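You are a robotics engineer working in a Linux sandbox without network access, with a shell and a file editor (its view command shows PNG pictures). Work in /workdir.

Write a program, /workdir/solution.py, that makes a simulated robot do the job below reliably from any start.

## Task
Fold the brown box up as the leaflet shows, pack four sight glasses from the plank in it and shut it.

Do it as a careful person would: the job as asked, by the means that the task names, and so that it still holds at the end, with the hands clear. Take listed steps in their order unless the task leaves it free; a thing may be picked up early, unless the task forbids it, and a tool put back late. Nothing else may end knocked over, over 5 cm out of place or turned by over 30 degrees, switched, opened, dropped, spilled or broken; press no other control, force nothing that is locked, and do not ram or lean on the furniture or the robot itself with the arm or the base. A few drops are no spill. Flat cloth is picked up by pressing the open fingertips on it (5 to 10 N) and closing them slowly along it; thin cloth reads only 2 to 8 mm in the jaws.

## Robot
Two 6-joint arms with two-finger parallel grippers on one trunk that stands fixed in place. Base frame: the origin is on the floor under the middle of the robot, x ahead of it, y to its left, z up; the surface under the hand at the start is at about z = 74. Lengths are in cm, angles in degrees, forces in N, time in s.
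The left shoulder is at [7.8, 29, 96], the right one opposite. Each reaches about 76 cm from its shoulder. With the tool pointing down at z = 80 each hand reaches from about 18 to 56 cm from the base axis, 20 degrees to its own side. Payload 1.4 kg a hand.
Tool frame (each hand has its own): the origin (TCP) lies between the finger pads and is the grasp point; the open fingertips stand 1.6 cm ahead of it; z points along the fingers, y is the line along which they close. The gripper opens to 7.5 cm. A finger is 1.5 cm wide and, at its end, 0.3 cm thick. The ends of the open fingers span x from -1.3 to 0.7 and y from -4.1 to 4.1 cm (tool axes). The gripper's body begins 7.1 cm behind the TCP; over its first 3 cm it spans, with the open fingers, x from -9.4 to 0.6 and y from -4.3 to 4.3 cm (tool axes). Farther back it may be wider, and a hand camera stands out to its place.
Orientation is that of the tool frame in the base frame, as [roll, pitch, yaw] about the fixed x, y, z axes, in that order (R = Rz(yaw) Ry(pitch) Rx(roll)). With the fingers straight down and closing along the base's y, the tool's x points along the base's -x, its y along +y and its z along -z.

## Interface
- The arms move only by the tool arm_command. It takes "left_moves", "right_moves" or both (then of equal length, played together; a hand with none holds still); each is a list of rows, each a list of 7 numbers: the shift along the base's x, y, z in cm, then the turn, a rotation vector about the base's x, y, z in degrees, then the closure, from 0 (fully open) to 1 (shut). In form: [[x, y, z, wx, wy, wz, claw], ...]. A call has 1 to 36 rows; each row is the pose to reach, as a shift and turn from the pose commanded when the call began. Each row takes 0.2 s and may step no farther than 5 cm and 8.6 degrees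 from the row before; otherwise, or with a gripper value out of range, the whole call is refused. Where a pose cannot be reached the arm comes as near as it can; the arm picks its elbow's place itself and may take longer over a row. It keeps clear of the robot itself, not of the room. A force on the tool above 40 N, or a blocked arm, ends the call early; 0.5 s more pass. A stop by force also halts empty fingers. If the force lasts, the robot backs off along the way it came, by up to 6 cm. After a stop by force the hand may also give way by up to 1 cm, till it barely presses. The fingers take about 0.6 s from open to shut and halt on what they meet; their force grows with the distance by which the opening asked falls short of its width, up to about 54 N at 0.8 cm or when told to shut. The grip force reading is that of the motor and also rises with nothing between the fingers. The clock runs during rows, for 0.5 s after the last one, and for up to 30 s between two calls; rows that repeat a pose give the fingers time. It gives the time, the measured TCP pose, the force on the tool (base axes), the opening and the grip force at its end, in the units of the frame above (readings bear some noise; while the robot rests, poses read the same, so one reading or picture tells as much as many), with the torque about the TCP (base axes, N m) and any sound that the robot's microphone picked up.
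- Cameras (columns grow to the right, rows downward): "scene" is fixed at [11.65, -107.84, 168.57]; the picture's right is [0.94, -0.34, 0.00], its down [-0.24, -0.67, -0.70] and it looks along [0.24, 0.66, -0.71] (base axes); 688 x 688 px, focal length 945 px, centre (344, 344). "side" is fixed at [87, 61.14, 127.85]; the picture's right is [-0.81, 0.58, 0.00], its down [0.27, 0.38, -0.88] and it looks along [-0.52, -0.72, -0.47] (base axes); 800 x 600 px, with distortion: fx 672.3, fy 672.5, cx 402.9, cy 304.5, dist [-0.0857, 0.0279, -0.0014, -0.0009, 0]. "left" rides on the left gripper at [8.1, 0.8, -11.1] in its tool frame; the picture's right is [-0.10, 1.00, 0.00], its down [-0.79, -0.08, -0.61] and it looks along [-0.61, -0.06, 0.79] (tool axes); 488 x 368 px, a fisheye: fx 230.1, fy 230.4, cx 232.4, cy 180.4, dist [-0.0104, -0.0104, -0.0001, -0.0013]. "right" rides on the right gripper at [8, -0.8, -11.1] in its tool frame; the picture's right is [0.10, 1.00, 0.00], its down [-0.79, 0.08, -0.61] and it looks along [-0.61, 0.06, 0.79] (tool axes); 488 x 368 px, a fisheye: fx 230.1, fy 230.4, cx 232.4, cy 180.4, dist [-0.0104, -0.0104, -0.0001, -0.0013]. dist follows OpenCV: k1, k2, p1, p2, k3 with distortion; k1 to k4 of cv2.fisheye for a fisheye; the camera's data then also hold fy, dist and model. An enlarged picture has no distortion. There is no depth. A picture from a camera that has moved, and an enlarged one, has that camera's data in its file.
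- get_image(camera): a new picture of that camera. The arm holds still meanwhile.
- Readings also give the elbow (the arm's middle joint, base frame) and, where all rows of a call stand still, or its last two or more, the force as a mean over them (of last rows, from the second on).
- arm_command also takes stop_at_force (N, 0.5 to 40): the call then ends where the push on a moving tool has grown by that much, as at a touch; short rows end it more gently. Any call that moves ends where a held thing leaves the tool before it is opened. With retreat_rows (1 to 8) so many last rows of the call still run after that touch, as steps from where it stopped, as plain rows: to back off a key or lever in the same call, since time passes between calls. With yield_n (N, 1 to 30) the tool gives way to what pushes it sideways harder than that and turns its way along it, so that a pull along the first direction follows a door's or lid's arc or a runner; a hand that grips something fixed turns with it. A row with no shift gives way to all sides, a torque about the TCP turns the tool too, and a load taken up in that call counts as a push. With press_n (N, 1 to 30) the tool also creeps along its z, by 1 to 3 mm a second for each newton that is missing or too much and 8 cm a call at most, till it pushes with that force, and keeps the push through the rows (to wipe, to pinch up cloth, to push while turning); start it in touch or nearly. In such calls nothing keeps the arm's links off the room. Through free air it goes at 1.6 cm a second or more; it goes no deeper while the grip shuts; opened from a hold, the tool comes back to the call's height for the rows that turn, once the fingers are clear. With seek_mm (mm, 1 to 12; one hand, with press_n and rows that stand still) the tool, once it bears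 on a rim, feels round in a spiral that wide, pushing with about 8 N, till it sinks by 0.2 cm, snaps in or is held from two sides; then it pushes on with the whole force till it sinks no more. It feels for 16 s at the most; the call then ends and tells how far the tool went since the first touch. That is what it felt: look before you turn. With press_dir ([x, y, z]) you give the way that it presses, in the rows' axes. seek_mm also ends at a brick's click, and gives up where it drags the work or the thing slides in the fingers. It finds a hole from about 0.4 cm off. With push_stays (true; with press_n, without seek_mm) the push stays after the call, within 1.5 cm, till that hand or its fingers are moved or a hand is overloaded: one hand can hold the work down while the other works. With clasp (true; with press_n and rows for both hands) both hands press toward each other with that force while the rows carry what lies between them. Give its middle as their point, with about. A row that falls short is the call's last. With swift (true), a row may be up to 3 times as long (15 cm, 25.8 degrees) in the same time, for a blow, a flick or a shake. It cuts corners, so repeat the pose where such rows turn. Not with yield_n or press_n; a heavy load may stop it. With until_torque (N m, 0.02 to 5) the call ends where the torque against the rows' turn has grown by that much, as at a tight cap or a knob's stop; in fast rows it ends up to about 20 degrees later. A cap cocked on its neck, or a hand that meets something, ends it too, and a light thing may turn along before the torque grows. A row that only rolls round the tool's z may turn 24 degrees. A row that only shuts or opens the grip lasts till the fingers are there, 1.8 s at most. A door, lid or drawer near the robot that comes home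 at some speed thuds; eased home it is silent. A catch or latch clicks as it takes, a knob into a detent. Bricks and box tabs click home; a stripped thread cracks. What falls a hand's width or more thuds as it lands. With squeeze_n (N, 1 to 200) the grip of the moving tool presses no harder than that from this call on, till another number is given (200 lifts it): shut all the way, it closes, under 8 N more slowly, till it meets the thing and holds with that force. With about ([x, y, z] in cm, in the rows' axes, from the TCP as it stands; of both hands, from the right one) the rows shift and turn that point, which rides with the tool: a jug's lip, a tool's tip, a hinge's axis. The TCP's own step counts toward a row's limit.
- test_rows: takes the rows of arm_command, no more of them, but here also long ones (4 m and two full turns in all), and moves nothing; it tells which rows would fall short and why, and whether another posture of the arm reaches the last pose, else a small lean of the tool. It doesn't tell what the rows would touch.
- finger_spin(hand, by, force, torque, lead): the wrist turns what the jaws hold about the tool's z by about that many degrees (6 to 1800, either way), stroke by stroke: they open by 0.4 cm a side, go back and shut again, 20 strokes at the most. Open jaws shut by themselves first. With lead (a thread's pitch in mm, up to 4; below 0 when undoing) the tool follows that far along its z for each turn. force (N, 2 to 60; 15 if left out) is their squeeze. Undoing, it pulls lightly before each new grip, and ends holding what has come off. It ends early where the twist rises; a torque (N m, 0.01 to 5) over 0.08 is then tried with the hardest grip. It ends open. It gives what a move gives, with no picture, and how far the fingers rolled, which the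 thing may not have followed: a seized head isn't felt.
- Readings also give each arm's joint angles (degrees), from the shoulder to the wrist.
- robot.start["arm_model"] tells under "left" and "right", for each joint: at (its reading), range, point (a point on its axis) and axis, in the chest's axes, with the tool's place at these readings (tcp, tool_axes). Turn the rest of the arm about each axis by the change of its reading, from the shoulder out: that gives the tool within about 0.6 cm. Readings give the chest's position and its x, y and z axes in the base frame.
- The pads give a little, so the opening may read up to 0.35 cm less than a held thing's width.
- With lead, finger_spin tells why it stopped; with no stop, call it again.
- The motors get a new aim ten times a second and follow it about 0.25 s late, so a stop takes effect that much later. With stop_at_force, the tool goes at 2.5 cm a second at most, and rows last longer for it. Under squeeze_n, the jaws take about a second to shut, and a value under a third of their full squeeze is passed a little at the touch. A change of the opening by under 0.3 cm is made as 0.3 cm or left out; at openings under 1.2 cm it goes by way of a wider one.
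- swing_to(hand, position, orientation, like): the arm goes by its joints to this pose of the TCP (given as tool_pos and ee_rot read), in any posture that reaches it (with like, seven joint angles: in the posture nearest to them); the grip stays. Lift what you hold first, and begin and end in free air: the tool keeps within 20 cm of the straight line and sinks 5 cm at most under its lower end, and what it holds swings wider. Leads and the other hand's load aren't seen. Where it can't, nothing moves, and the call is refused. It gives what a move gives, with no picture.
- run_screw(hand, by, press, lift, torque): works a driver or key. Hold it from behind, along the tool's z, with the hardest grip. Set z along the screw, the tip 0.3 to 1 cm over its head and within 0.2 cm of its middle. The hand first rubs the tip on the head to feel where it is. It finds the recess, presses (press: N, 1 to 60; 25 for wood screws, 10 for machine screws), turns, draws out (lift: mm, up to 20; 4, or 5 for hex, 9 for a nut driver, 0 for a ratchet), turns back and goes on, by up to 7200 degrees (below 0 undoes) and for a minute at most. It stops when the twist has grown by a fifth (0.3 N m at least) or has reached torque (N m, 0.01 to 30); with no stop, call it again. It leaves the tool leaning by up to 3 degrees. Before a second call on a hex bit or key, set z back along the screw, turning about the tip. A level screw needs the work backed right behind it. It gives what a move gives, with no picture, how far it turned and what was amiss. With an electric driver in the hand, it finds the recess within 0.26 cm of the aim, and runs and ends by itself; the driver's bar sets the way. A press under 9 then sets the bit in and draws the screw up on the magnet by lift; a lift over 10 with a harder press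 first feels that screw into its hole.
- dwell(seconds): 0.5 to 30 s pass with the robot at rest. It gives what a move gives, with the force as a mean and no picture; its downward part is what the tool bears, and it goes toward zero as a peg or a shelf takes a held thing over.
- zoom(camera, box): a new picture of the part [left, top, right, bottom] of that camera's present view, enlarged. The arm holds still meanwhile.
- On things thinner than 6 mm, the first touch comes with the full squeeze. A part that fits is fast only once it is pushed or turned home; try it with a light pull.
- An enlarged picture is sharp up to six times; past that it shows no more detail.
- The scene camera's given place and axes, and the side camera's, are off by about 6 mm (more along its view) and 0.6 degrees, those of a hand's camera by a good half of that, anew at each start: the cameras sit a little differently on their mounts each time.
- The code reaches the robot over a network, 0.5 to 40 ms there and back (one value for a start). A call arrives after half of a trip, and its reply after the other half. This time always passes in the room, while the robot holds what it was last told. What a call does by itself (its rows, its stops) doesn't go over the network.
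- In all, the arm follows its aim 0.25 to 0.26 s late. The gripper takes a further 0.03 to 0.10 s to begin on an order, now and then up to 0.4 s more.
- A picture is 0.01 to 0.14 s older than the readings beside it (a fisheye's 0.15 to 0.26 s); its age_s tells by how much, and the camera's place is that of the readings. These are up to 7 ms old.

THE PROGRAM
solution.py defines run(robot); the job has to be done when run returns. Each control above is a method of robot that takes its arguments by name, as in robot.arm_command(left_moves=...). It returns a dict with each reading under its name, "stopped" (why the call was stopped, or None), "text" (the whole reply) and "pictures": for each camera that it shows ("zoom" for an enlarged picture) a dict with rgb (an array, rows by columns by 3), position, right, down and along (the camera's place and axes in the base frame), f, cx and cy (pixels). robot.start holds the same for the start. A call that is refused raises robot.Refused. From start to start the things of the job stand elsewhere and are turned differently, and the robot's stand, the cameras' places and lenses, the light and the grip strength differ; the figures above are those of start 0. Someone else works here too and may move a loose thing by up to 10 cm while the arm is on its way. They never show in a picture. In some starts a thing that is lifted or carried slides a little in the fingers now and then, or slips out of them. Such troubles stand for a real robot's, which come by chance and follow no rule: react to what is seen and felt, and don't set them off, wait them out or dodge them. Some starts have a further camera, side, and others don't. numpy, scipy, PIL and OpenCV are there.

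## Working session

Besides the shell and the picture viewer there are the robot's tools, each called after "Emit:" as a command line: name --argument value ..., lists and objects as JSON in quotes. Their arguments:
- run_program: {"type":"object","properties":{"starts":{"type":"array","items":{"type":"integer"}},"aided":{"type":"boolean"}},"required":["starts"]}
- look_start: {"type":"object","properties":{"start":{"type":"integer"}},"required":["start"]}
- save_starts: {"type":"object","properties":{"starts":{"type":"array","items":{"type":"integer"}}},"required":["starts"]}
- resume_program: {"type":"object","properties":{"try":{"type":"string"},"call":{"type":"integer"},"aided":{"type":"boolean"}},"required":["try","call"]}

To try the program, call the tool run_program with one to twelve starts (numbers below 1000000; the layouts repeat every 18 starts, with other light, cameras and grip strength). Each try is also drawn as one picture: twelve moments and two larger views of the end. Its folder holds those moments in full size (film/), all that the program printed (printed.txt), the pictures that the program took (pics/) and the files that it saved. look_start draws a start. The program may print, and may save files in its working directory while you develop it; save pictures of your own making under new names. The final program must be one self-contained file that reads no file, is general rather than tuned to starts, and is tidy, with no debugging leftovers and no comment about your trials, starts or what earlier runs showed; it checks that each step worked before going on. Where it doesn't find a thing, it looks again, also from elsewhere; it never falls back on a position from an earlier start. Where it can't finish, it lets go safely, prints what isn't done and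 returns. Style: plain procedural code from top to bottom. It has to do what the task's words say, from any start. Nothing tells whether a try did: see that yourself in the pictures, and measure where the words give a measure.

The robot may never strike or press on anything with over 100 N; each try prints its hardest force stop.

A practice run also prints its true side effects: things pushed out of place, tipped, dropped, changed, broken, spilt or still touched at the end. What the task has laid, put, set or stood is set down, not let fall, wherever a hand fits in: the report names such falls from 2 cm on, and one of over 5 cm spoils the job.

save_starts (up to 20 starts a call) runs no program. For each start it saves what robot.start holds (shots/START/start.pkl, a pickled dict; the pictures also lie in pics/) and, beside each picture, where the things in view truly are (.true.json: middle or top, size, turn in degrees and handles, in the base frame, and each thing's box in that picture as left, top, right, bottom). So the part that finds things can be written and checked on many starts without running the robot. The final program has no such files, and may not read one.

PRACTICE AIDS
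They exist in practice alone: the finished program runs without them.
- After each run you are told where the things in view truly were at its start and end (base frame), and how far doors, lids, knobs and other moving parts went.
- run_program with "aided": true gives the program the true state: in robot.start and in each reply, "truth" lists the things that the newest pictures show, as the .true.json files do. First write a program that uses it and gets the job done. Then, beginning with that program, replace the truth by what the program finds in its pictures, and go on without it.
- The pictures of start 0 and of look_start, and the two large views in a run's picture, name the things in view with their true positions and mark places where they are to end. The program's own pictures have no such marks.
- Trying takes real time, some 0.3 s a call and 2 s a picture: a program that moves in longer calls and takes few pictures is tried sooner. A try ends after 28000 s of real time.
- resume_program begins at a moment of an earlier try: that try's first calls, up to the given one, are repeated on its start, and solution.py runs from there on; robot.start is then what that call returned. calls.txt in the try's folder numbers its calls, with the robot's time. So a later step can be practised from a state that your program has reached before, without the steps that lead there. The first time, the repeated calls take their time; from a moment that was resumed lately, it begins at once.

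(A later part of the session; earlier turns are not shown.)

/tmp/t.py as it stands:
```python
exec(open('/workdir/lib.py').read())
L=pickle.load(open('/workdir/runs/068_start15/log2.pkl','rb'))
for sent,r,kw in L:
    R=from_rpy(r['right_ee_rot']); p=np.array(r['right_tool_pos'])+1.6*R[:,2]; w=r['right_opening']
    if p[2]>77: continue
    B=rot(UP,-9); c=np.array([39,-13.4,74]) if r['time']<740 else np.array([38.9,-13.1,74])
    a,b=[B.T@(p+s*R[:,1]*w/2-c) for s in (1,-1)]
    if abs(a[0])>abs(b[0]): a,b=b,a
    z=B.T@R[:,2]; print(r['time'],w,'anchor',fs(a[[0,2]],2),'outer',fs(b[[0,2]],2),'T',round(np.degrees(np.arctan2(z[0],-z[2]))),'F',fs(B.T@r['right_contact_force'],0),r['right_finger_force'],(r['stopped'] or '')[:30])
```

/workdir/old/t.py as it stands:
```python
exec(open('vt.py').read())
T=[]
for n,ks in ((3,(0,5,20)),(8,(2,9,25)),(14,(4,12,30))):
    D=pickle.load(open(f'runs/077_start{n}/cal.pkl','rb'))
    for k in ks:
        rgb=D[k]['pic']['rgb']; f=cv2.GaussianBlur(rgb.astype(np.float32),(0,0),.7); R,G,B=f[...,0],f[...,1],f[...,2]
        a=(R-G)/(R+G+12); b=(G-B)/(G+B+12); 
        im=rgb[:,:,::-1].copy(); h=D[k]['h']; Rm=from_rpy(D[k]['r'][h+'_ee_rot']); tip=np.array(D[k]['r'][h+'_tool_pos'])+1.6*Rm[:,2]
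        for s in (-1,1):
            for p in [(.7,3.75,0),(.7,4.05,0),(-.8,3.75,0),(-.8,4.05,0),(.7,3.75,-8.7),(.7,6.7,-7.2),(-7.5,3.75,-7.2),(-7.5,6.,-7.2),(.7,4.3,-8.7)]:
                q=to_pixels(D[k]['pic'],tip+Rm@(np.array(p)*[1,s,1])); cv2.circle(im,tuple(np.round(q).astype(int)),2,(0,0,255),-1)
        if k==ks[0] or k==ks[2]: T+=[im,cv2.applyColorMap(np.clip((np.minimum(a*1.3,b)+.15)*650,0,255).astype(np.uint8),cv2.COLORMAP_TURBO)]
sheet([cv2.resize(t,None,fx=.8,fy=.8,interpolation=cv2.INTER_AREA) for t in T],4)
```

```bash
cd /workdir && sed -n 1,28p p2.py; cat p3.py p4.py
```

```text
# ----------------------------------------------------------------------------------------------- model of the box
# The box's state is a dict: the place x, y, z of its frame, the turns psi, pitch and roll, and each panel's angle.

def die_cut():
    """For each panel: the panel it hangs on, a point of the crease, the way it lies when flat, and its outline."""
    def mirrored(half):
        return half + [(-u, v) for u, v in half[::-1]]

    panels = {
        'base': (None, (0, 0), (0, 1), mirrored([(8.25, -8.68), (8.25, 8.65)])),
        'front': ('base', (0, 8.65), (0, 1), mirrored([(8.3, 8.65), (8.3, 12.97)])),
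        'top': ('front', (0, 12.97), (0, 1), mirrored([(7.85, 12.97), (7.85, 13.72)])),
        'inner': ('top', (0, 13.72), (0, 1),
                  mirrored([(7.7, 13.72), (7.7, 17.7), (6.2, 17.7), (6.2, 18), (2.9, 18), (2.9, 17.7)])),
        'back': ('base', (0, -8.68), (0, -1), mirrored([(8.3, -13.05), (8.3, -8.68)])),
        'lid': ('back', (0, -13.05), (0, -1), mirrored([(7.78, -29.35), (7.78, -13.05)])),
        'tuck': ('lid', (0, -29.35), (0, -1), mirrored([(6.05, -32.8), (7.2, -29.35)]))}
    for s, side in SIDES.items():
        for name, parent, crease, way, outline in (
                (side, 'base', (8.25, 0), (s, 0), [(8.25, -8.35), (12.48, -8.35), (12.48, 8.35), (8.25, 8.35)]),
                (side + ' front ear', side, (0, 8.33), (0, 1),
                 [(8.45, 8.33), (12.3, 8.33), (12.3, 11.9), (11.3, 13.9), (8.45, 13.9)]),
                (side + ' back ear', side, (0, -8.33), (0, -1),
                 [(8.45, -13.4), (11.3, -13.4), (12.3, -11.6), (12.3, -8.33), (8.45, -8.33)]),
                (side + ' wing', 'lid', (7.78, 0), (s, 0),
                 [(7.78, -28.7), (11.2, -27.4), (11.2, -17.7), (10.3, -15), (7.78, -13.65)])):


# ------------------------------------------------------------------------------------- planning where the arms go

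def path_room(hand, q, w, card):
    """For postures: the room to the arm's own limits, the other arm, the table's things, the box, and ahead."""
    b = balls(hand, q, w)
    return np.stack([reach_room(hand, q), arm_gap(hand, q, w), (b[..., 2] - BALL_RADIUS).min(-1) - TABLE - 5,
                     (card.query(b, distance_upper_bound=8)[0] - BALL_RADIUS).min(-1),
                     58 - (b[..., 0] + BALL_RADIUS).max(-1)], -1).clip(max=2)


def go(hand, p, R, w=None):
    """Take the hand to a pose through free air, by its joints and round whatever is in the way."""
    steer_by(hand, ZERO)
    aim, card = S.aim[hand], cKDTree(in_room(S.box, FACE, FACE_PANEL))
    w = aim['w'] if w is None else w
    widest = max(w, opening(hand))
    ends = np.array([motors_for(hand, aim['p'], aim['R']), motors_for(hand, p, R)])
    ends[:, 2] = np.maximum(ends[:, 2], ELBOW_KINK + 12 - S.error[hand][2])
    room_at_ends = path_room(hand, ends, widest, card)
    chance, best, least = np.random.default_rng(0), None, np.inf
    corners = np.linspace(*ends, 4)
    for scatter, count in ((0, 1), (8, 30), (20, 60), (35, 60), (12, 40), (6, 40)):
        routes = np.repeat([corners if scatter > 15 or best is None else best], count, 0).astype(float)
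        routes[:, 1:3] += scatter * (chance.normal(size=(count, 1, 6)) + .5 * chance.normal(size=(count, 2, 6)))
        q = np.concatenate([np.linspace(routes[:, i], routes[:, i + 1], 12, axis=1) for i in range(3)], 1)
        needed = np.min([room + .1 * np.abs(q - end).max(-1)[..., None] for end, room in zip(ends, room_at_ends)], 0)
        lack = (np.minimum(needed, 2) - path_room(hand, q, widest, card)).max((1, 2)).clip(0)
        cost = norm(np.diff(routes, axis=1)).sum(1) + 300 * lack
        if cost.min() < least:
            best, least, short = routes[np.argmin(cost)], cost.min(), lack[np.argmin(cost)]
        if short < .4:
            break
    if short > 1.3 or room_at_ends[1, 1] < .3:
        raise Trouble(f'there is no free way for the {hand} hand')
    length = np.r_[0, np.cumsum(np.abs(np.diff(best, axis=0)).max(1) + 1e-6)]
    stops = np.linspace(0, length[-1], int(length[-1] / 4.5) + 2)[1:]
    q = np.array([np.interp(stops, length, joint) for joint in best.T]).T
    waypoints = [dict(p=p, R=R, w=w, F=ZERO, bias=np.zeros(6)) for p, R in zip(*pose_at(hand, q))]
    move(hand, *waypoints, STILL, step=4.4, turn=8.4)


def hover(hand, waypoint):
    """Go to a waypoint through free air and settle on it."""
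    at = waypoint.get('at', ZERO)
    go(hand, waypoint['p'] - waypoint['R'] @ at, waypoint['R'], waypoint.get('w'))
    steer_by(hand, at)
    trim(hand)


def tip_poses(waypoints):
    return (np.array([x['p'] - x['R'] @ x.get('at', ZERO) for x in waypoints]), np.array([x['R'] for x in waypoints]))


def choose(hand, waypoints_for, choices, enough=4):
    """The first choice whose waypoints leave the arm enough room, or else the roomiest."""
    rooms = []
    for choice in choices:
        waypoints = waypoints_for(choice)
        q = motors_for(hand, *tip_poses(waypoints))
        rooms.append(min(reach_room(hand, q).min(), 1.5 * arm_gap(hand, q, waypoints[0].get('w', OPEN)).min()))
    return choices[np.argmax(np.minimum(rooms, enough))]


def viewpoint(target, azimuth, height, distance, roll=0):
    """A waypoint from which the hand's camera looks at a target past the open fingers."""
    R = tool(azimuth + roll, (azimuth + 180, 90 - height))
    R = R @ rot(EY, 12)
    return dict(p=target - distance * R @ rot(EY, -12) @ UP - R @ [8, 0, -12.7], R=R, w=OPEN)


def watch(hand, target, azimuths, heights, distances, aside=-np.inf):
    """Look at a target from the first of these places that suits the arm, the hand keeping to its own side."""
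    ways = [viewpoint(target, azimuth, height, distance, roll) for distance, height, azimuth, roll
            in product(distances, heights, azimuths, (0, 45, -45, 90, -90))]
    q = motors_for(hand, *tip_poses(ways))
    off = (np.sign(BASE[hand][1]) * (balls(hand, q, OPEN)[..., 1] - target[1]))[:, BALL_LINK < 2].min(-1)
    room = path_room(hand, q, OPEN, cKDTree(in_room(S.box, FACE, FACE_PANEL))).min(-1)
    way = ways[np.argmax(np.min([reach_room(hand, q) / 2 - 1, room, (off - aside) / 3 + 2], 0))]
    go(hand, way['p'], way['R'], OPEN)


def stand_by(hand):
    """Have the idle hand watch the box from well off."""
    if hand == 'left':
        watch(hand, point(0, 0, 2), (95, 110, 125), (45, 36), (42, 48), 24)
    else:
        watch(hand, point(0, 0, 2), (245, 230, 215), (45, 37, 30), (42, 36), 14)


def park(hand):
    """Take the hand out of the other's way."""
    go(hand, BASE[hand] * [1, 1.5, 1] + [24, 0, 0], tool(180))


# -------------------------------------------------------------------------- finding the blank, calibrating the arms

ERROR_SPREAD = np.repeat([3, 1.2, .25, .35], [6, 3, 3, 3])  # joints' offsets, the arm's place, mount's shift and turn
FREE_POSE = dict(x=3, y=3, z=3, psi=6, pitch=8, roll=8)
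FINGER_POINTS = np.array([[.65, -3.9, 0], [.65, 3.9, 0]])


def find_blank():
    """Find the flat blank with the scene camera; if the arms hide it, put them aside and look again."""
    for _ in range(2):
        views = look('scene')
        tries = [fit(views, x, ON_TABLE) for x in search(views, dict(S.box, x=42, y=-12, z=0, psi=0), 34, 180)[:6]]
        box, _, sure = max(tries, key=lambda t: (t[2], cover(views, t[0])))
        if sure:
            S.box = box
            return views
        for hand in HANDS:
            park(hand)
    raise Trouble('the flat box is nowhere to be seen')


def survey_poses(hand, count):
    """Poses from which the hand's camera sees the blank, as unlike each other as can be."""
    target = point(0, -8 if hand == 'right' else 3, 0)
    ways = [viewpoint(target, azimuth, height, 27, roll) for height, azimuth, roll
            in product((75, 58, 45), range(0, 360, 30), (0, 45, -45, 90, -90))]
    q = motors_for(hand, *tip_poses(ways))
    room = np.minimum(reach_room(hand, q) - 3, path_room(hand, q, OPEN, cKDTree([ZERO])).min(-1))
    good = list(np.flatnonzero((room >= min(2, np.sort(room)[-3 * count])) & (q[:, 1] > -25)))
    chosen = good[:1]
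    while len(chosen) < count:
        chosen.append(max(good, key=lambda i: norm((q[chosen] - q[i]) * [1.5, 1, 1, 1, 1.5, .6]).min()))
    return [ways[i] for i in sorted(chosen, key=lambda i: q[i, 5])]


def fingertip_pixels(views):
    """Where the open fingers' points are in a hand's pictures: they stay grey while the background changes."""
    view, colour = views[0], blur(np.mean([np.minimum(v['colour'], .2) for v in views], 0), .5)
    p, R = view['read']
    tips = []
    for x, y in np.int32(to_pixels(view, true_camera(view['name'], view['picture'], view['read'], np.zeros(15)),
                                   p + FINGER_POINTS @ R.T)):
        patch = colour[y - 22:y + 30, x - 22:x + 22]
        grey = np.uint8(patch < (np.median(patch[:8]) + np.percentile(patch, 3)) / 2)
        labels = cv2.connectedComponents(grey)[1]
        rows, columns = np.nonzero(labels == np.argmax(np.bincount(labels[grey > 0])))
        top = rows <= rows.min() + 1
        tips.append([x - 21.5 + columns[top].mean(), y - 22 + rows.min()])
    return np.array(tips)


def solve_errors(sightings):
    """The errors of arms and cameras, and the blank's place, that best explain how each view showed the blank."""
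    names = (*HANDS, 'scene')
    firsts = {hand: next(view for view, _, _ in sightings if view['name'] == hand) for hand in HANDS}
    tips = {hand: fingertip_pixels([view for view, _, _ in sightings if view['name'] == hand]) for hand in HANDS}

    def unpack(values):
        errors = dict(zip(names, values[3:].reshape(3, 15) * ERROR_SPREAD * [[1], [1], [2.5]]))
        return dict(S.box, x=values[0], y=values[1], psi=values[2]), errors

    def misfit(values):
        box, errors = unpack(values)
        (B, origin), parts = box_frame(box), []
        for view, seen, whiten in sightings:
            position, axes = true_camera(view['name'], view['picture'], view['read'], errors[view['name']])
            Q = view['camera'][1] @ axes.T
            shown = frame_numbers(Q @ B, view['camera'][0] + Q @ (origin - position))
            parts.append(whiten @ [(shown[key] - seen[key] + 180) % 360 - 180 for key in FREE_POSE])
        for hand, view in firsts.items():
            p, R = view['read']
            camera = true_camera(hand, view['picture'], view['read'], errors[hand] * (np.arange(15) >= 9))
            parts.append((to_pixels(view, camera, p + FINGER_POINTS @ R.T) - tips[hand]).ravel() / 1.2)
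        return np.concatenate([*parts, values[3:]])

    start = np.r_[S.box['x'], S.box['y'], S.box['psi'], np.zeros(45)]
    result = least_squares(misfit, least_squares(misfit, start, max_nfev=8).x, loss='soft_l1', f_scale=2, max_nfev=12)
    return *unpack(result.x), norm(result.fun[:6 * len(sightings)].reshape(-1, 6))


def sighting(view):
    """The blank's pose as one view shows it, and the matrix that weighs a misfit of it; None if it does not."""
    for start in search([view], S.box, 7, 10)[:3]:
        box, covariance, sure = fit([view], start, FREE_POSE, (22, 14, 8, 5, 3, 3))
        if sure:
            return view, box, np.linalg.cholesky(np.linalg.inv(covariance)).T
    return None


def calibrate():
    """Look at the flat blank from many postures and work out how far the arms and cameras are from their readings."""
    for _ in range(3):
        views = find_blank()
        park('left')
        for hand in ('right', 'left'):
            for way in survey_poses(hand, 6):
                go(hand, way['p'], way['R'], OPEN)
                views += look(hand)
            if hand == 'right':
                park(hand)
        views += look('scene')
        sightings = [found for found in map(sighting, views) if found]
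        if min(sum(view['name'] == hand for view, _, _ in sightings) for hand in HANDS) < 4:
            continue
        box, errors, misfits = solve_errors(sightings)
        if np.sort(misfits)[-2] < 6:
            S.box, S.error = box, errors
            for view in views:
                view['camera'] = true_camera(view['name'], view['picture'], view['read'], errors[view['name']])
            for hand in HANDS:
                p, R = pose_at(hand, S.motors[hand])
                S.aim[hand] = dict(S.aim[hand], p=p, R=R)
            map_table(views)
            return
    raise Trouble('the arms cannot be calibrated on the flat box')


MAP_ORIGIN, MAP_STEP, MAP_SHAPE = np.array([5., -85.]), .5, (150, 270)


def map_table(views):
    """Note where the table's near edge runs and how far each spot of the table is from other things."""
    cells = np.stack([*np.indices(MAP_SHAPE) * MAP_STEP + MAP_ORIGIN[:, None, None], np.full(MAP_SHAPE, TABLE)], -1)
    free = np.zeros(MAP_SHAPE, bool)
    for view in views:
        bare = sample(cv2.erode(view['table'], np.ones((3, 3))), to_pixels(view, view['camera'], cells)) > .5
        free |= bare & (norm(cells - view['camera'][0]) < 2.6 * (view['camera'][0][2] - TABLE))
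    middle = np.abs(cells[0, :, 1] - S.box['y']) < 30
    S.edge = np.percentile(cells[np.argmax(free, 0), 0, 0][middle & free.any(0)], 20) - MAP_STEP
    free |= cKDTree(in_room(S.box, FACE, FACE_PANEL)).query(cells)[0] < 2.2
    free |= cells[..., 0] < S.edge + 1.5
    S.clear = cv2.distanceTransform(np.uint8(free), cv2.DIST_L2, 5) * MAP_STEP


def clearance(points):
    """How far points are from the other things on the table, seen from above."""
    return sample(S.clear, (points[..., 1::-1] - MAP_ORIGIN[::-1]) / MAP_STEP + .5)


def begin(robot):
    S.robot, S.reading, S.heard = robot, robot.start, ''
    S.error = {name: np.zeros(15) for name in (*HANDS, 'scene')}
    S.box = dict(x=0., y=0., z=-TABLE, psi=0., pitch=0., roll=0., **dict.fromkeys(PANELS, 0.))
    S.aim, S.sent, S.motors, S.lead, S.gain = {}, {}, {}, {}, {}
    for hand in HANDS:
        take_over(hand, OPEN)


# ------------------------------------------------------------------------------------ taking hold and moving the box

def spot(u, v, z, T=None, F=None, **more):
    """A waypoint whose place, tool axes and force are given in the box frame."""
    B = box_frame(S.box)[0]
    return dict(p=point(u, v, z), **{key: B @ x for key, x in (('R', T), ('F', F)) if x is not None}, **more)


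def finger_toward(R, way, w):
    """The fingertip that lies toward a direction, as a point of the tool."""
    return np.sign(R[:, 1] @ way) * w / 2 * EY


def outward(hand, p):
    """The azimuth from an arm's base to a point of the room."""
    return np.degrees(np.arctan2(*(p - BASE[hand])[1::-1]))


def approach(hand, waypoint_for, **unknown):
    """Hover at a waypoint that is tied to the box, look, and follow if the box is no longer where it was."""
    for _ in range(4):
        waypoint = waypoint_for()
        hover(hand, waypoint)
        see(**unknown)
        if norm(waypoint_for()['p'] - waypoint['p']) < 2:
            return
    raise Trouble('the box does not stay where it is')


def pinch(hand, u, v, turns, z=1.5, thickness=CARD, squeeze=200):
    """Take hold of a wall from above, in the first of these turns of the tool that suits the arm."""
    T = choose(hand, lambda T: [spot(u, v, height, T, w=4.5) for height in (z, 8)], turns)
    for _ in range(3):
        approach(hand, lambda: spot(u, v, 8, T, w=4.5))
        move(hand, spot(u, v, 7, T), spot(u, v, z), STILL, step=2)
        trim(hand)
        move(hand, dict(w=0, n=7), squeeze_n=squeeze)
        if grip(hand) < min(30, .6 * squeeze):
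            move(hand, dict(w=opening(hand) + 1.2, n=3), dict(w=0, n=5))
        show('pinch', hand)  # dev
        if thickness / 4 < opening(hand) < thickness + .5:
            return
        let_go(hand)
    raise Trouble('the fingers do not get hold of the wall')


def pinch_side(hand, s, v, angle=85):
    u = s * (8.25 + 1.5 * cosd(S.box[SIDES[s]]))
    camera, leans = (270, (25, 10, 35, 0, 45)) if hand == 'right' else (90, (32, 40, 20, 48))
    pinch(hand, u, v, [tool(camera, (camera + 180, lean), (90 + 90 * s, 90 - angle)) for lean in leans], 1.4)


def pinch_front(hand, u=0, leans=(25, 15, 35, 5, 45), squeeze=200):
    pinch(hand, u, 8.35, [tool(180, (0, lean)) for lean in leans], 1.6, 3 * CARD, squeeze)


def carried(hand, states):
    """Waypoints that take the box, which the hand holds, through these states; the last becomes the box's."""
    (B, origin), aim = box_frame(S.box), S.aim[hand]
    waypoints = []
    for state in states:
        start = S.box
        for t in (1 / 3, 2 / 3, 1):
            S.box = {**start, **{key: start[key] + t * (state[key] - start[key]) for key in state}}
            waypoints.append(spot(*(aim['p'] - origin) @ B, B.T @ aim['R']))
    return waypoints


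def tipped_back(box, angle):
    """The state of a box that stood like this and is tipped about the back wall's crease."""
    B, origin = box_frame(box)
    crease = np.array([0, -8.68, CARD / 2])
    return frame_numbers(B @ rot(EX, angle), origin + B @ (crease - rot(EX, angle) @ crease))


def free_place(x, y, psi=None):
    """The place nearest to a wished one that the box can slide to without meeting anything; psi None: no turn."""
    B, origin = box_frame(S.box)
    rim = (in_room(S.box, RIM[::5], RIM_PANEL[::5]) - origin) @ B
    now = np.array([S.box['x'], S.box['y'], S.box['psi']])
    turns = [now[2]] if psi is None else psi + np.arange(-20, 31, 5)
    places = np.array([now, *product(x + np.arange(-1, 9), y + np.arange(-15, 6), turns)])
    path = np.linspace(now, places, 5)
    room = clearance(rim[rim[:, 2] < 4] @ np.swapaxes(rot(UP, path[..., 2]), -1, -2) + path[:, :, None]).min(-1)
    lack = (np.linspace(np.minimum(room[0], 2.5) - .5, 2, 5) - room).clip(0).max(0)
    off = norm((places - [x, y, now[2] if psi is None else psi]) * [1, .7, .2])
    return dict(zip(('x', 'y', 'psi'), places[np.argmin(off + 15 * lack)]))


def is_near(place, shift=2.5, turn=7):
    return np.hypot(place['x'] - S.box['x'], place['y'] - S.box['y']) < shift and abs(place['psi'] - S.box['psi']) < turn


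def drag_blank(x, y, near):
    """Slide the flat blank with the open fingertips pressed on its base."""
    for _ in range(3):
        if is_near(free_place(x, y), near):
            return
        a = outward('right', point(0, -2, 0)) - S.box['psi']
        T = choose('right', lambda T: [spot(0, -2, z, T) for z in (0, 7)],
                   [tool(270), *(tool(a + 180, (a, lean)) for lean in (15, 30, 45))])
        approach('right', lambda: spot(0, -2, 7, T, w=OPEN))
        place = free_place(x, y)
        shift = np.array([place['x'] - S.box['x'], place['y'] - S.box['y'], 0])
        land('right', point(0, -2, CARD), box_frame(S.box)[0] @ T)
        press('right', 9)
        aim = S.aim['right']
        move('right', dict(F=aim['F'] - 5 * shift / (norm(shift) + .1)), dict(p=aim['p'] + shift), step=.7)
        lift('right')
        S.box.update(place)
        see()


def shift_box(x, y, psi):
    """Slide the box by its near wall, unless it is close enough to the place."""
    if is_near(free_place(x, y, psi)):
        return
    stand_by('left')
    pinch_side('right', -1, -2)
    move('right', *carried('right', [free_place(x, y, psi)]), step=1.5, turn=4)
    trim('right')
    let_go('right')
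    see()


# ------------------------------------------------------------------------------------------------- the side walls
# The open hand stands across a crease. The inner finger pins the card down while the hand closes and rolls about
# that fingertip, so that the outer finger swings the flap up by its edge.

LEVEL = -2.2  # the roll at which one fingertip stands on the card and the other on the table


def rolled(s, roll, span, **more):
    """A waypoint that rolls the right hand about its inner fingertip, its camera staying on the side it is on."""
    R = facing(90 * np.sign(S.aim['right']['R'][:, 0] @ vector(0, 1, 0)), (90 - 90 * s, roll))
    return dict(R=R, at=finger_toward(R, vector(-s, 0, 0), span), **more)


def stand_over(s, v, mirrored=False, **unknown):
    """Hover across a side crease, with the camera toward the end of the box that suits the arm; tells which."""
    def waypoint(end, roll=5, z=7.5):
        return spot(s * 8, v * -end if mirrored else v, z, tool(90 * end, (90 - 90 * s, roll)), w=OPEN)

    end = choose('right', lambda end: [waypoint(end), waypoint(end, -5, 0), waypoint(end, 36, 2)], (-1, 1), 6)
    approach('right', lambda: waypoint(end), **unknown)
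    return end


def prise_wall(s, end):
    """Give a flat wall its first bend, by the edge of an ear."""
    hand, out, newtons, roll = 'right', vector(s, 0, 0), 24, LEVEL - 3
    way = rolled(s, roll, -OPEN)
    land(hand, point(s * 13, end * 11.3, 0), way['R'], way['at'])
    press(hand, 7, 2)
    move(hand, dict(F=S.aim[hand]['F'] + 4 * out), dict(p=S.aim[hand]['p'] - 1.4 * out), step=.3)
    press(hand, newtons)
    while roll < LEVEL + 6 and load_centre(hand) @ out > 1.5:
        roll += .6
        move(hand, rolled(s, roll, -OPEN, F=keep_pressing(hand, newtons)))
    steer_by(hand, ZERO)
    while S.aim[hand]['w'] > 5.6 and grip(hand) < 11:
        move(hand, dict(w=S.aim[hand]['w'] - .35, F=keep_pressing(hand, newtons)), squeeze_n=200)
    steer_by(hand, rolled(s, 0, opening(hand) + .6)['at'])
    S.aim[hand]['w'] = 0.
    text = f'prise level {roll:.1f} w {opening(hand)} g {grip(hand)}'  # dev
    for more, push in ((11, 4), (22, 4), (33, 0)):
        way = rolled(s, roll + more, opening(hand) + .4, F=keep_pressing(hand, newtons) + push * out)
        through = move(hand, way, turn=6, squeeze_n=14)
        text += f' {opening(hand)}/{force(hand)[2]:.0f}'  # dev
        if not through or opening(hand) < 4:
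            break
    print(text)  # dev


def bend_wall(s, end, deepest):
    """Bend a wall that stands off the table farther, well past upright if it stands high enough to be pushed over."""
    hand, angle, newtons, roll = 'right', S.box[SIDES[s]], 21, 36
    gap = min(4.5, 6.5 - 4.23 * cosd(angle))
    way = rolled(s, 0, OPEN + .6)
    land(hand, point(s * (7.95 - gap), 2 * end, CARD), way['R'], way['at'])
    press(hand, newtons)
    while S.aim[hand]['w'] > gap + .6 and grip(hand) < 7:
        w = S.aim[hand]['w'] - .35
        move(hand, rolled(s, 0, w + .6, w=w, F=keep_pressing(hand, newtons)))
    S.aim[hand]['w'] = 0.
    text = f'bend {angle:.0f} gap {gap:.1f} w {opening(hand)}'  # dev
    for step, push in ((10, 5), (23, 0), (roll, 0)):
        way = rolled(s, step, opening(hand) + .2, F=keep_pressing(hand, newtons) + vector(s * push, 0, 0))
        if not move(hand, way, turn=5, squeeze_n=12):
            return
        text += f' {opening(hand)}/{force(hand)[2]:.0f}'  # dev
    if angle > 20:
        S.aim[hand]['w'], least = opening(hand), (gap - .4) * sind(deepest) / sind(deepest - roll - 2)
        for w in np.linspace(opening(hand), least, max(2, int((opening(hand) - least) / .45) + 1))[1:]:
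            if not move(hand, rolled(s, roll, w + .6, F=keep_pressing(hand, newtons), w=w, n=2), squeeze_n=35):
                return
            text += f' {opening(hand)}/{force(hand)[2]:.0f}'  # dev
        wait(8)
    print(text, end=' '), peek('held')  # dev


def raise_wall(s):
    name, deepest = SIDES[s], 150
    unknown = dict(spread={name: 15, name + ' back ear': 4}, guesses={name: (8, 30, 55, 80)})
    for _ in range(12):
        flat = S.box[name] < 6
        if flat and s < 0:
            drag_blank(max(27, S.edge + 2.5) + 13 * cosd(S.box['psi']) + 11.3 * abs(sind(S.box['psi'])), -18, 2)
        else:
            drag_blank(max(38 + s, S.edge + 10), -18, 3.5)
        end = stand_over(s, -11 if flat else -3, True, **unknown)
        if S.box[name] > 76 - (deepest - 150) / 2:
            return
        if S.box[name] < 6:
            prise_wall(s, end)
        else:
            bend_wall(s, end, deepest)
            deepest += 5 * (S.box[name] > 50)
        S.aim['right']['w'] = opening('right')
        move('right', rolled(s, 18, OPEN + .6, F=6 * UP, n=4, w=OPEN),
             rolled(s, 10, OPEN + .6, F=ZERO, p=S.aim['right']['p'] + 6.5 * UP), squeeze_n=200)
        see(**unknown)
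    raise Trouble(f'the {name} side wall does not stand')


def raise_side_walls():
    stand_by('left')
    raise_wall(-1)
    shift_box(max(39.5, S.edge + 10), -18, -3)
    stand_by('left')
    raise_wall(1)
```

```bash
cd /workdir && cat p5.py p6.py
```

```text
# ------------------------------------------------------------------------------------------- the ears and the front

def sweep_ear(hand, s, end):
    """Swing an ear in with the pad of an open finger; s tells the side wall, end is 1 at the front, -1 at the back."""
    camera, w = (270 if hand == 'right' else 90), 3.6

    def waypoint(T, angle, z=1.3, off=0):
        normal = np.array([s * cosd(angle), end * sind(angle), 0])
        behind = off + 1.2 * abs(sind(angle)) + .7 * max(0, -cosd(angle))
        u, v, _ = 4.1 * np.array([-s * sind(angle), end * cosd(angle), 0]) + behind * normal
        return spot(s * 8.55 + u, end * 8.33 + v, z, T, np.interp(angle, (0, 15, 155), (0, 1.5, 4)) * normal,
                    w=w, at=finger_toward(T, s * EX, w))

    leans = (8, 18, 28, 0) if end * sind(camera) < 0 else (33, 40, 26)
    T = choose(hand, lambda T: [waypoint(T, angle) for angle in (0, 75, 150)],
               [tool(camera - yaw, (camera + 180, lean), (90 + 90 * s, 8)) for yaw in (0, 10, 20) for lean in leans])
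    hover(hand, waypoint(T, 0, 7, 1.5))
    move(hand, waypoint(T, 0, 1.3, 1.8), *(waypoint(T, angle) for angle in range(0, 151, 15)), step=1)
    show('ear', hand), peek('bent')  # dev
    move(hand, waypoint(T, 110), waypoint(T, 95, 7.5), step=2)
    S.box[f"{SIDES[s]} {'front' if end > 0 else 'back'} ear"] = 83.


def turn_ears_in():
    shift_box(max(38, S.edge + 9), -17, -3)
    stand_by('right')
    pinch_side('left', -1, 6)
    for s, end in ((1, 1), (1, -1), (-1, -1)):
        sweep_ear('right', s, end)
    let_go('left')
    stand_by('left')
    pinch_side('right', 1, -4)
    sweep_ear('left', -1, 1)
    stand_by('left')
    let_go('right')
    see()


def fold_front():
    """Tip the box back, get a finger under the inner wall, and roll it up, over and down between the side walls."""
    hand, u = 'left', -4

    def waypoint(v, z, lean=45, w=0., Fv=0, Fz=0):
        return spot(u, v, z, tool(180, (0, 34), (270, lean)), (0, Fv, Fz), w=w, at=-w / 2 * EY)

    def arc(angle, push):
        return dict(waypoint(8.65 + 7 * cosd(angle), 7 * sind(angle), 45, 0, push * sind(angle), -push * cosd(angle)), n=3)

    pinch_side('right', 1, -4, 91)
    flat = dict(S.box)
    up = carried('right', [tipped_back(flat, 18)])
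    down = [dict(carried('right', [tipped_back(flat, angle)])[-1], n=3) for angle in (12, 6, 0)]
    hover(hand, waypoint(21.5, 10))
    move('right', *up, turn=3)
    move(hand, waypoint(20.5, 3.9))
    trim(hand)
    move(hand, waypoint(15, 3.5), step=1)
    peek('under')  # dev
    move_hands({hand: [arc(angle, 2) for angle in (34, 44, 54)], 'right': down})
    move(hand, *(arc(angle, 3) for angle in (66, 78, 90)), step=.8)
    peek('90'), show('', hand)  # dev
    move(hand, waypoint(6.9, 7.6, 38, 4.4, 3, 2), waypoint(5.5, 6.5, 30, 5.2, 2, 3), step=.6, turn=4)
    peek('over'), show('', hand)  # dev
    for way in ((5, 4.9, 22, 5.1, 1, 5), (5, 3.4, 12, 4.3, 1, 5), (5.5, 2.1, 3, 3.4, 1, 5), (6.3, 1.4, 0, 2.4, 1, 4)):
        move(hand, waypoint(*way), step=.6, turn=4)
        peek(str(way[:2])), show('', hand)  # dev
    move(hand, spot(u, 8.3, 1.4, F=ZERO, w=0., at=ZERO, n=5), dict(n=3), squeeze_n=200)
    peek('shut'), show('', hand)  # dev
    let_go('right')
    S.box.update({name: 90. for name in PANELS if name.endswith('front ear')}, front=90., top=75., inner=105.,
                 far=88., near=88.)


def click_tabs():
    """Press the front wall's ridge down while the left hand squeezes the inner wall's tabs into their slots."""
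    S.heard = ''
    stand_by('right')
    move('left', *carried('left', [free_place(max(38, S.edge + 10), -14, -5)]), step=1.5, turn=4)
    trim('left')
    see()
    T = choose('right', lambda T: [spot(6.5, 7.9, z, T, w=0) for z in (4.3, 7)],
               [tool(270, (90, lean), (180, side)) for side, lean in product((10, 18), (2, 10, 18, 26))])
    hover('right', spot(6.5, 7.9, 7, T, w=0.))
    move('right', spot(6.5, 7.9, 5.4))
    touch_down('right')
    press('right', 19)
    for squeeze in (15, 40, 40):
        move('left', dict(w=1.6, n=3))
        move('left', dict(w=0., n=6), squeeze_n=squeeze)
        peek(f'sq {squeeze}'), show('', 'right')  # dev
        if S.heard.count('click') >= 2 and squeeze > 15:
            break
    lift('right')
    stand_by('right')
    let_go('left')
    if S.heard.count('click') < 2:
        raise Trouble('the tabs of the inner wall have not clicked home')
    S.box.update(top=88., inner=92.)


# ------------------------------------------------------------------------------------- the lid's wings and its tuck

FLAPS = {  # where the fingertips take a flap in the flat drawing, how far it is rolled, the tool's camera and heading
    'far wing': (10, -25.35, 120, ((180, 90), (165, 75))),
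    'near wing': (-10, -25.35, 120, ((0, 90), (345, 75), (155, 65), (140, 50))),
    'tuck': (0, -30.85, 112, ((145, 55), (135, 45)))}
PROPPED = dict(x=1, y=1, z=.7, psi=3, pitch=3, roll=3, back=3, lid=2)


def propped(stance):
    """The box frame for a stance: the place x, y, z of the front wall's foot, then psi and pitch."""
    B = rot(UP, stance[..., 3]) @ rot(EX, -stance[..., 4])
    return B, stance[..., :3] + TABLE * UP - 8.8 * B[..., 1]


def at_flap(name, T, angle, back=0, **more):
    """A waypoint that takes a flap by its faces, or stands back from that."""
    R, t = panel_frames(dict(S.box, **{name: angle}))[name]
    return dict(p=t + R @ ([*FLAPS[name][:2], CARD / 2] - back * T[:, 2]), R=R @ T, **more)


def best_stance(name):
    """The stance of the tray in the left hand, and the right tool's turn, that leave most room to roll a flap."""
    (B0, origin0), most = box_frame(S.box), FLAPS[name][2]
    card = (in_room(S.box, RIM[::12], RIM_PANEL[::12]) - origin0) @ B0

    def merit(stances, T):
        B, origin = propped(stances)
        rooms = []
        for hand, waypoints in (('left', [S.aim['left']]), ('right', [at_flap(name, T, *x) for x in (
                (0, 5.5), (0, 0), (most / 2, 0), (.75 * most, 0), (most, 0), (60, 5.5))])):
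            p, R = tip_poses(waypoints)
            q = motors_for(hand, origin[:, None] + (p - origin0) @ B0 @ np.swapaxes(B, 1, 2), B[:, None] @ B0.T @ R)
            rooms.append(reach_room(hand, q).min(1))
            if hand == 'left':
                body = balls(hand, q[:, 0], 1)[:, 16:, 2] - BALL_RADIUS[16:]
                rooms.append(3 * (body.min(1) - TABLE - 2.5))
        points = origin[:, None] + card @ np.swapaxes(B, 1, 2)
        beside = np.where(points[..., 2] < TABLE + 4, clearance(points), S.edge + 38 - points[..., 0])
        rooms += [4 * (beside.min(1) - .5), 1.5 * shelf_gap(points).min(1)]
        return np.min(rooms, 0)

    chance, found = np.random.default_rng(0), []
    for (camera, heading), z in product(FLAPS[name][3], (.3, 5.5)):
        T = tool(camera, (heading, 90))
        low, high = np.array([(34, -20, z, -65, 22), (54, 2 + z, z, 10, 55)])
        stances = chance.uniform(low, high, (500, 5))
        for scatter in (.08, .04, .02):
            best = stances[np.argsort(-merit(stances, T))[:8]]
            stances = np.clip(best + scatter * (high - low) * chance.normal(size=(20, 8, 5)), low, high).reshape(-1, 5)
        room = merit(best[:1], T)[0]
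        found.append((min(room, 4.5) - z / 2.5 + room / 50, best[0], T, room))
    print(name, max(found, key=lambda f: f[0])[3].round(1), max(found, key=lambda f: f[0])[1].round(0), max(found, key=lambda f: f[0])[2][:, 0].round(1))  # dev
    return max(found, key=lambda f: f[0])[1:3]


def take_stance(stance):
    """Move the tray in the left hand to a stance, with the lid well off the table on the way."""
    now = np.array([*point(0, 8.8, -0) - TABLE * UP, S.box['psi'], S.box['pitch']])
    up, over = now.copy(), stance.copy()
    up[2] = over[2] = max(now[2], stance[2], .6)
    up[4], over[4] = max(now[4], 22), max(stance[4], 22)
    move('left', *carried('left', [frame_numbers(*propped(x)) for x in (up, over, stance)]), step=2.5, turn=6)
    trim('left')


def crease_flap(name):
    """Take a flap of the raised lid by its faces and roll it about its crease."""
    hand, most = 'right', FLAPS[name][2]
    stance, T = best_stance(name)
    take_stance(stance)
    watch(hand, at_flap(name, T, 0)['p'], range(180, 300, 20), (35, 50, 20), (22, 28))
    see(PROPPED, cameras=(*HANDS, 'scene'))
    hover(hand, at_flap(name, T, 0, 5.5, w=7.))
    move(hand, at_flap(name, T, 0), step=1.5)
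    trim(hand)
    move(hand, dict(w=0., n=7), squeeze_n=25)
    show(name, hand)  # dev
    move(hand, *(at_flap(name, T, angle) for angle in np.linspace(0, most, 9)[1:]), turn=6)
    peek('rolled')  # dev
    move(hand, *(at_flap(name, T, angle) for angle in (97, 79, 61)))
    move(hand, dict(w=2.5, n=3), at_flap(name, T, 61, 5.5))
    S.box[name] = 56.
    park(hand)


def crease_lid():
    """The left hand props the tray on its front edge, lid up, where the right hand can roll the lid's flaps."""
    place = free_place(max(38, S.edge + 11), -12, -8)
    pinch_front('left')
    park('right')
    for name in FLAPS:
        crease_flap(name)
    foot = [place['x'], place['y'], 0] + 8.8 * rot(UP, place['psi'])[:, 1]
    take_stance(np.array([*foot, place['psi'], 0]))
    let_go('left')
    S.box.update(z=0., pitch=0., roll=0., back=0., lid=0.)
    stand_by('left')


def flatten_wing(s):
    """Press a creased wing over flat on the lid, so that it springs back no farther than upright."""
    hand, name, newtons = 'right', SIDES[s] + ' wing', 22
    stand_over(s, -22, spread={name: 10})
    way = rolled(s, 10, OPEN)
    land(hand, point(s * 3.3, -22, CARD), way['R'], way['at'], 5)
    press(hand, newtons)
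    for push, part in ((3, ((6.4, 19), (5.3, 30))), (0, ((4.1, 36), (3.2, 36))), (0, ((2.6, 31), (2.1, 19), (2, 5)))):
        F = keep_pressing(hand, newtons) + vector(s * push, 0, 0)
        if not move(hand, *(rolled(s, roll, w, w=w, F=F, n=2) for w, roll in part), squeeze_n=30):
            break
    wait(1.5)
    peek('held')  # dev
    move(hand, rolled(s, 30, 3, w=3., F=8 * UP, n=2), rolled(s, 30, OPEN, w=OPEN, n=4),
         dict(p=S.aim[hand]['p'] + 7 * UP, F=ZERO), squeeze_n=200)
    S.box[name] = 95.


def bend_back_wall():
    """Tip the tray back over its back wall, which stays raised a little afterwards."""
    pinch_front('right')
    flat = dict(S.box)
    move('right', *carried('right', [tipped_back(flat, angle) for angle in (27, 54, 80)]), turn=6)
    peek('pitched')  # dev
    move('right', *carried('right', [tipped_back(flat, angle) for angle in (54, 27, 0)]), turn=7)
    let_go('right')
    S.box['back'] = 24.
    stand_by('right')
    see(dict(back=10, lid=4))


# -------------------------------------------------------------------------------------------------------- packing

PLACES = np.array([(3.3, -3.4), (-3.3, -3.4), (3.3, 3.1), (-3.3, 3.1)])
GRASP_HEIGHT = .55  # of the fingertips over what a glass stands on
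CARRY_HEIGHT = 5.3  # of a glass's foot over the table
CIRCLE = rot(UP, np.arange(0, 360, 10))[:, :, 0]
FINGER_EDGES = np.vstack([np.linspace((x, y, 0), (far, y, -7), 18)
                          for y in (-3.3, 3.3) for x, far in ((.6, .6), (0, -3.5), (-.8, -7.8))])


def in_box_frame(points):
    B, origin = box_frame(S.box)
    return (np.reshape(points, (-1, 3)) - origin) @ B


def survey_glasses():
    """Where the glasses stand that are in the box, and where the others do."""
    watch('left', point(0, 6, 2), (110, 125, 140, 95), (65, 55), (36, 42))
    views = see(dict(back=5), cameras=(*HANDS, 'scene'))
    inside = [g for g in find_glasses(views, CARD) if np.abs(in_box_frame(g)[0, :2]).max() < 7]
    outside = [g for g in find_glasses(views, PLANK_HEIGHT) if np.abs(in_box_frame(g)[0, :2]).max() > 9.5]
    print('glasses', in_box_frame(inside)[:, :2].round(1).tolist(), np.round(outside, 1).tolist())  # dev
    return inside, outside


def at_glass(foot, R, height=0, **more):
    """A waypoint at which the hand holds a glass that stands at this foot, or above that."""
    return dict(p=foot + (GRASP_HEIGHT + height) * UP, R=R, **more)


def way_of_carrying(foot, goal, others):
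    """The hand, and its turns at a glass and at its place in the box, that leave most room with the glass level."""
    rim = in_room(S.box, RIM, RIM_PANEL)
    rings = [g + GLASS_HEIGHT / 2 * UP + GLASS_RADIUS * CIRCLE for g in others]
    things = cKDTree(np.vstack([rim[rim[:, 2] > TABLE + 1], *rings]))
    offsets = np.arange(-90, 91, 10)

    def best_turn(hand, lean, p):
        R = rot(UP, outward(hand, p) + offsets) @ tool(180, (0, lean))
        q = np.array([motors_for(hand, p + (GRASP_HEIGHT + height) * UP, R) for height in (0, 7)])
        body = (things.query(balls(hand, q[0], 6))[0] - BALL_RADIUS)[:, 16:].min(1)
        fingers = things.query(p + GRASP_HEIGHT * UP + FINGER_EDGES @ np.swapaxes(R, 1, 2))[0].min(1)
        room = np.min([reach_room(hand, q).min(0), 2 * body, 4 * fingers - 1], 0).clip(max=3) - np.abs(offsets) / 200
        return room.max(), R[np.argmax(room)]

    ways = []
    for hand, lean in product(HANDS, range(12, 56, 5)):
        rooms, turns = zip(*(best_turn(hand, lean, p) for p in (foot, goal)))
        ways.append((min(rooms) - lean / 100 + (hand == 'left'), hand, *turns, lean))
    best = max(ways, key=lambda way: way[0]); print([f'{best[1][0]}{best[4]}:{best[0]:.1f}'], end=' ')  # dev
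    return max(ways, key=lambda way: way[0])[1:4]


def glass_near(hand, foot):
    """The foot of the glass that the hand's camera sees nearest to a place, if there is one close by."""
    view, = look(hand)
    around = CIRCLE * (GLASS_RADIUS + .6)
    for floor in (PLANK_HEIGHT, CARD, 0):
        found = [g - GLASS_HEIGHT / 2 * UP for g in find_glasses([view], floor) if norm(g - foot) < 4]
        for g in found:
            packed = np.abs(in_box_frame(g)[0, :2]).max() < 8
            on_table = sample(view['table'], to_pixels(view, view['camera'], g + around)).mean() > .35
            if floor == (CARD if packed else 0 if on_table else PLANK_HEIGHT):
                return g
    return None


def holds_glass(hand):
    return 4.4 < opening(hand) < 5.8 and grip(hand) > 8


def carry_glass(foot, place, others):
    """Take one glass to a place in the box; gives up quietly if the glass is gone or gets lost."""
    hand, R, R_in_box = way_of_carrying(foot, point(*place, CARD), others)
    if hand == 'right':
        park('left')
    for _ in range(3):
        hover(hand, at_glass(foot, R, 7, w=OPEN))
        expected, foot = foot, glass_near(hand, foot)
        if foot is None or norm(foot - expected) < 1.5:
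            break
    if foot is not None:
        glass_truth(foot)  # dev
        move(hand, at_glass(foot, R, 2.5), STILL, step=2)
        trim(hand, 2)
        move(hand, at_glass(foot, R), STILL, step=1)
        trim(hand, 1)
        move(hand, dict(w=0., n=7), squeeze_n=25)
        show('glass', hand)  # dev
        goal = point(*place, CARD)
        if holds_glass(hand):
            move(hand, at_glass(foot, R, TABLE + CARRY_HEIGHT - foot[2]), STILL, step=2)
            trim(hand, 1)
        if holds_glass(hand):
            move(hand, at_glass(goal, R_in_box, CARRY_HEIGHT - CARD), STILL, step=2.5, turn=6)
            trim(hand, 2)
        if holds_glass(hand):
            move(hand, at_glass(goal, R_in_box, 1), step=1.2)
            move(hand, at_glass(goal, R_in_box), STILL, step=.4)
            show('set', hand)  # dev
        let_go(hand, max(6.2, opening(hand)))
    if hand == 'right':
        stand_by(hand)


def pack_glasses():
    for _ in range(12):
        inside, outside = survey_glasses()
        packed = in_box_frame(inside)[:, :2]
        if len(packed) >= 4:
            return
        free = [place for place in PLACES if (norm(packed - place) > 2 * GLASS_RADIUS + .3).all()]
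        if free and outside:
            glass, *others = sorted(outside, key=lambda g: norm(g - BASE['left']))
            carry_glass(glass - GLASS_HEIGHT / 2 * UP, free[0], others + inside)
    raise Trouble('the four glasses are not all in the box')


# ------------------------------------------------------------------------------------------------ shutting the lid

def on_lid(angle, distance, T):
    """A waypoint on the outer face of the lid, at this angle to the upright back wall."""
    return spot(0, -8.68 + distance * sind(angle) - .25 * cosd(angle),
                4.5 + distance * cosd(angle) + .25 * sind(angle), T)


def lid_angle():
    """The lid's angle to the upright back wall, as the right fingertips on it tell."""
    _, v, z = in_box_frame(here('right'))[0] - [0, -8.68, 4.5]
    return np.degrees(np.arctan2(v, z) + .25 / np.hypot(v, z))


def swing_lid(angle, distance):
    move('right', on_lid(angle, distance, tool(165, (75, 45 - angle / 4))), step=.7)
    trim('right', 1)
    peek(f'L{angle} {lid_angle():.0f}'), show('', 'right')  # dev
    return norm(force('right')) < 14


def raise_lid():
    """The left hand keeps the box from sliding while the right one gets under the lid and stands the back wall up."""
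    stop = tool(180, (270, 50))
    stand_by('right')
    approach('left', lambda: spot(0, 12, 8, stop, w=0.), spread=dict(back=5))
    move('left', spot(0, 11, 3.6), STILL)
    trim('left')
    move('left', spot(0, 9, 3.6), step=1)
    trim('left')
    hover('right', spot(0, -35, 10, tool(150, (60, 55)), w=0.))
    move('right', spot(0, -33, 2.2), STILL)
    trim('right')
    move('right', spot(0, -27.5, 2.2), spot(0, -27, 6), spot(0, -23, 10), spot(0, -15, 9), step=1.5)
    move('right', spot(0, -11, 7.5, tool(165, (75, 45))), spot(0, -9, 7.5), step=1)
    trim('right', 1)
    peek('up'), show('', 'right')  # dev
    for angle, distance in ((20, 4), (40, 5.5), (55, 7.5), (68, 9.5), (75, 10)):
        if not swing_lid(angle, distance):
            raise Trouble('the lid jams')


def tuck_in():
    """The left fingers push the tuck's edge in over the front wall, and the lid is brought down behind them."""
    guide = choose('left', lambda T: [spot(0, v, 5.3, T, w=0.) for v in (11.5, 7)],
                   [tool(180, (0, side), (270, lean)) for lean in (20, 28, 36) for side in (0, 15, 30)])
    move('left', spot(0, 12, 4), spot(0, 11.8, 5.4, guide), STILL)
    trim('left')
    move('left', spot(0, 9.3, 5.4), spot(0, 8.3, 5.4, F=(0, 3, 1)), step=.5)
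    peek('half'), show('', 'left'), show('', 'right')  # dev
    move('left', spot(0, 6.9, 5.3), step=.4)
    trim('left', 1)
    peek('guided'), show('', 'left'), show('', 'right')  # dev
    swing_lid(79, 10.2), show('', 'left')
    move_hands({'left': [spot(0, 7.4, 5.2, n=3)], 'right': [dict(on_lid(82, 10.3, tool(165, (75, 25))), n=3)]})
    trim('right', 1)
    peek(f'entered {lid_angle():.0f}'), show('', 'left'), show('', 'right')  # dev
    move('left', spot(0, 11, 6, F=ZERO), spot(0, 13, 8), step=1)
    peek('off')  # dev
    move('right', on_lid(90, 11.6, tool(165, (75, 25))), step=.4)
    press('right', 12, 2)
    peek('pressed'), show('', 'right')  # dev
    wait(10)
    lift('right', 14)


def shut_lid():
    raise_lid()
    tuck_in()
    S.box.update({name: 90. for name in PANELS if name != 'base'})
    for hand in HANDS:
        stand_by(hand)
    see()
```

```bash
cd /workdir && cat e1.py | head -80; cat t.py; cat dd.sh; ls runs | tail -5; du -sh runs; df -h . | tail -1
```

```text
def tell(s,tag):
    h='right'; B,o=box_frame(S.box); p,R=pose(h); tip=B.T@(p+R@finger_toward(R,vector(-s,0,0),opening(h)+.2)-o); z=B.T@R[:,2]; F=B.T@force(h)
    S.robot.get_image(camera='side' if D.side else 'scene'); x=true_state(False)
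    print(f"   {tag} roll {np.degrees(np.arcsin(s*z[0])):.0f} tip {s*tip[0]:.2f} {tip[2]:.2f} F {s*F[0]:.0f} {F[2]:.0f} w {opening(h)} g {grip(h)} wall {x[SIDES[s]]:.0f} box {x['x']}")
def stroke(s,sq=5,push=4,rolls=(9,17,24,30,36),slack=.6,over=8,deepest=150,newtons=22,ff=1,amp=10):
    name=SIDES[s]; unknown = dict(spread={name: 15, name + ' back ear': 4}, guesses={name: (8, 30, 55, 80)})
    end = stand_over(s, -3, True, **unknown)
    hand, angle = 'right', S.box[name]
    gap = min(4.5, 6.5 - 4.23 * cosd(angle))
    way = rolled(s, 0, OPEN + .6)
    land(hand, point(s * (7.95 - gap), 2 * end, CARD), way['R'], way['at'])
    press(hand, newtons)
    while S.aim[hand]['w'] > gap + .6 and grip(hand) < 4:
        w = S.aim[hand]['w'] - .35
        move(hand, rolled(s, 0, w + .6, w=w, F=keep_pressing(hand, newtons)),squeeze_n=200)
    tell(s,f'angle {angle:.0f} gap {gap:.1f} sq {sq} push {push}')
    want=vector(s*push,0,newtons); extra=0
    def deeper():
        nonlocal extra
        a=S.aim[hand]['R'][:,2]; d=.02*(force(hand)-want)@a+ff; extra+=d
        return S.aim[hand]['p']+d*a
    S.aim[hand]['w']=0.
    for roll in rolls:
        if not move(hand, rolled(s, roll, opening(hand) + .1,F=want,p=deeper()), turn=3, squeeze_n=sq): over=0; break
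        tell(s,f'x {extra:.2f}')
    least=(gap - .4) * sind(deepest) / sind(deepest - roll - 2); ff=0
    for i in range(14 if over else 0):
        if opening(hand)<least+.2: break
        before=opening(hand); w=max(least,before-.45); S.aim[hand]['w']=before
        if not move(hand, rolled(s, roll, w + .4, w=w, n=2,p=deeper()), squeeze_n=over if i<2 else 30): break
        tell(s,f'over x {extra:.2f}')
        if opening(hand)>before-.2: break
    S.aim['right']['w'] = opening('right')
    move('right', rolled(s, 18, OPEN + .6, F=6 * UP, n=4, w=OPEN), rolled(s, 10, OPEN + .6, F=ZERO, p=S.aim['right']['p'] + 6.5 * UP), squeeze_n=200)
    see(**unknown)
import os,glob,pickle,json,time,sys
for f in ('p1.py','p2.py','p3.py'): exec(compile(open('/workdir/'+f).read(),f,'exec'))
np.set_printoptions(precision=2,suppress=True,linewidth=170)
S.error={n:np.zeros(15) for n in (*HANDS,'scene')}
S.gain={}
FLAT=dict(x=0.,y=0.,z=0.,psi=0.,pitch=0.,roll=0.,**dict.fromkeys(PANELS,0.))
def fs(v,n=1): return ' '.join(f'{x:.{n}f}' for x in v)
def draw(view,x,txt='',s=1.):
    im=cv2.resize(view['picture']['rgb'][:,:,::-1],None,fx=s,fy=s,interpolation=cv2.INTER_CUBIC); i,px,n=outline(view,x)
    if len(i):
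        ok,d=card_edges(view,px,n,2)
        for p,k in zip(px,ok): cv2.circle(im,tuple(np.round((p*s-.5)*8).astype(int)),6,(255,255,0) if k else (0,0,255),-1,shift=3)
    cv2.putText(im,txt,(5,im.shape[0]-8),0,.45,(0,255,255),1); return im
def sheet(T,c=4):
    h,w=T[0].shape[:2]; T=[cv2.resize(t,(w,h),interpolation=cv2.INTER_AREA) for t in T]
    T=T+[T[0]*0]*(-len(T)%c); cv2.imwrite('/workdir/view/a.png',np.vstack([np.hstack(T[i:i+c]) for i in range(0,len(T),c)]))
def shot(n):
    s=pickle.load(open(f'/workdir/shots/{n}/start.pkl','rb')); th={t['name']:t for f in glob.glob(f'/workdir/shots/{n}/pics/*.true.json') for t in json.load(open(f))['things']}
    return s,th
def load(f,error=None):
    o=pickle.load(open(f,'rb')); S.error=error or o['error']; S.box=dict(o['box']); o['views']=[make_view(n,p,o['reading']) for n,p in o['views']]; return o
def load_cp(f):
    s,d=pickle.load(open(f,'rb')); vars(S).update(s); return d
#!/bin/bash
export OMP_NUM_THREADS=1 OPENBLAS_NUM_THREADS=1; cd /workdir; s=$1; shift; n=$#; a="${@:1:$((n/2))}"; b="${@:$((n/2+1))}"
python3 dry.py "$s" $a > /tmp/d1 2>&1 & python3 dry.py "$s" $b > /tmp/d2 2>&1; wait; cat /tmp/d1 /tmp/d2 | cut -c1-330 | awk '/^ /{k=$1 $4; if(s[k]++<1) print; next} {delete s; print}'
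094_start0
095_start0
096_start0
097_start0
900_x
2.4G	runs
/dev/vda        252G  3.9G   78G   5% /
```

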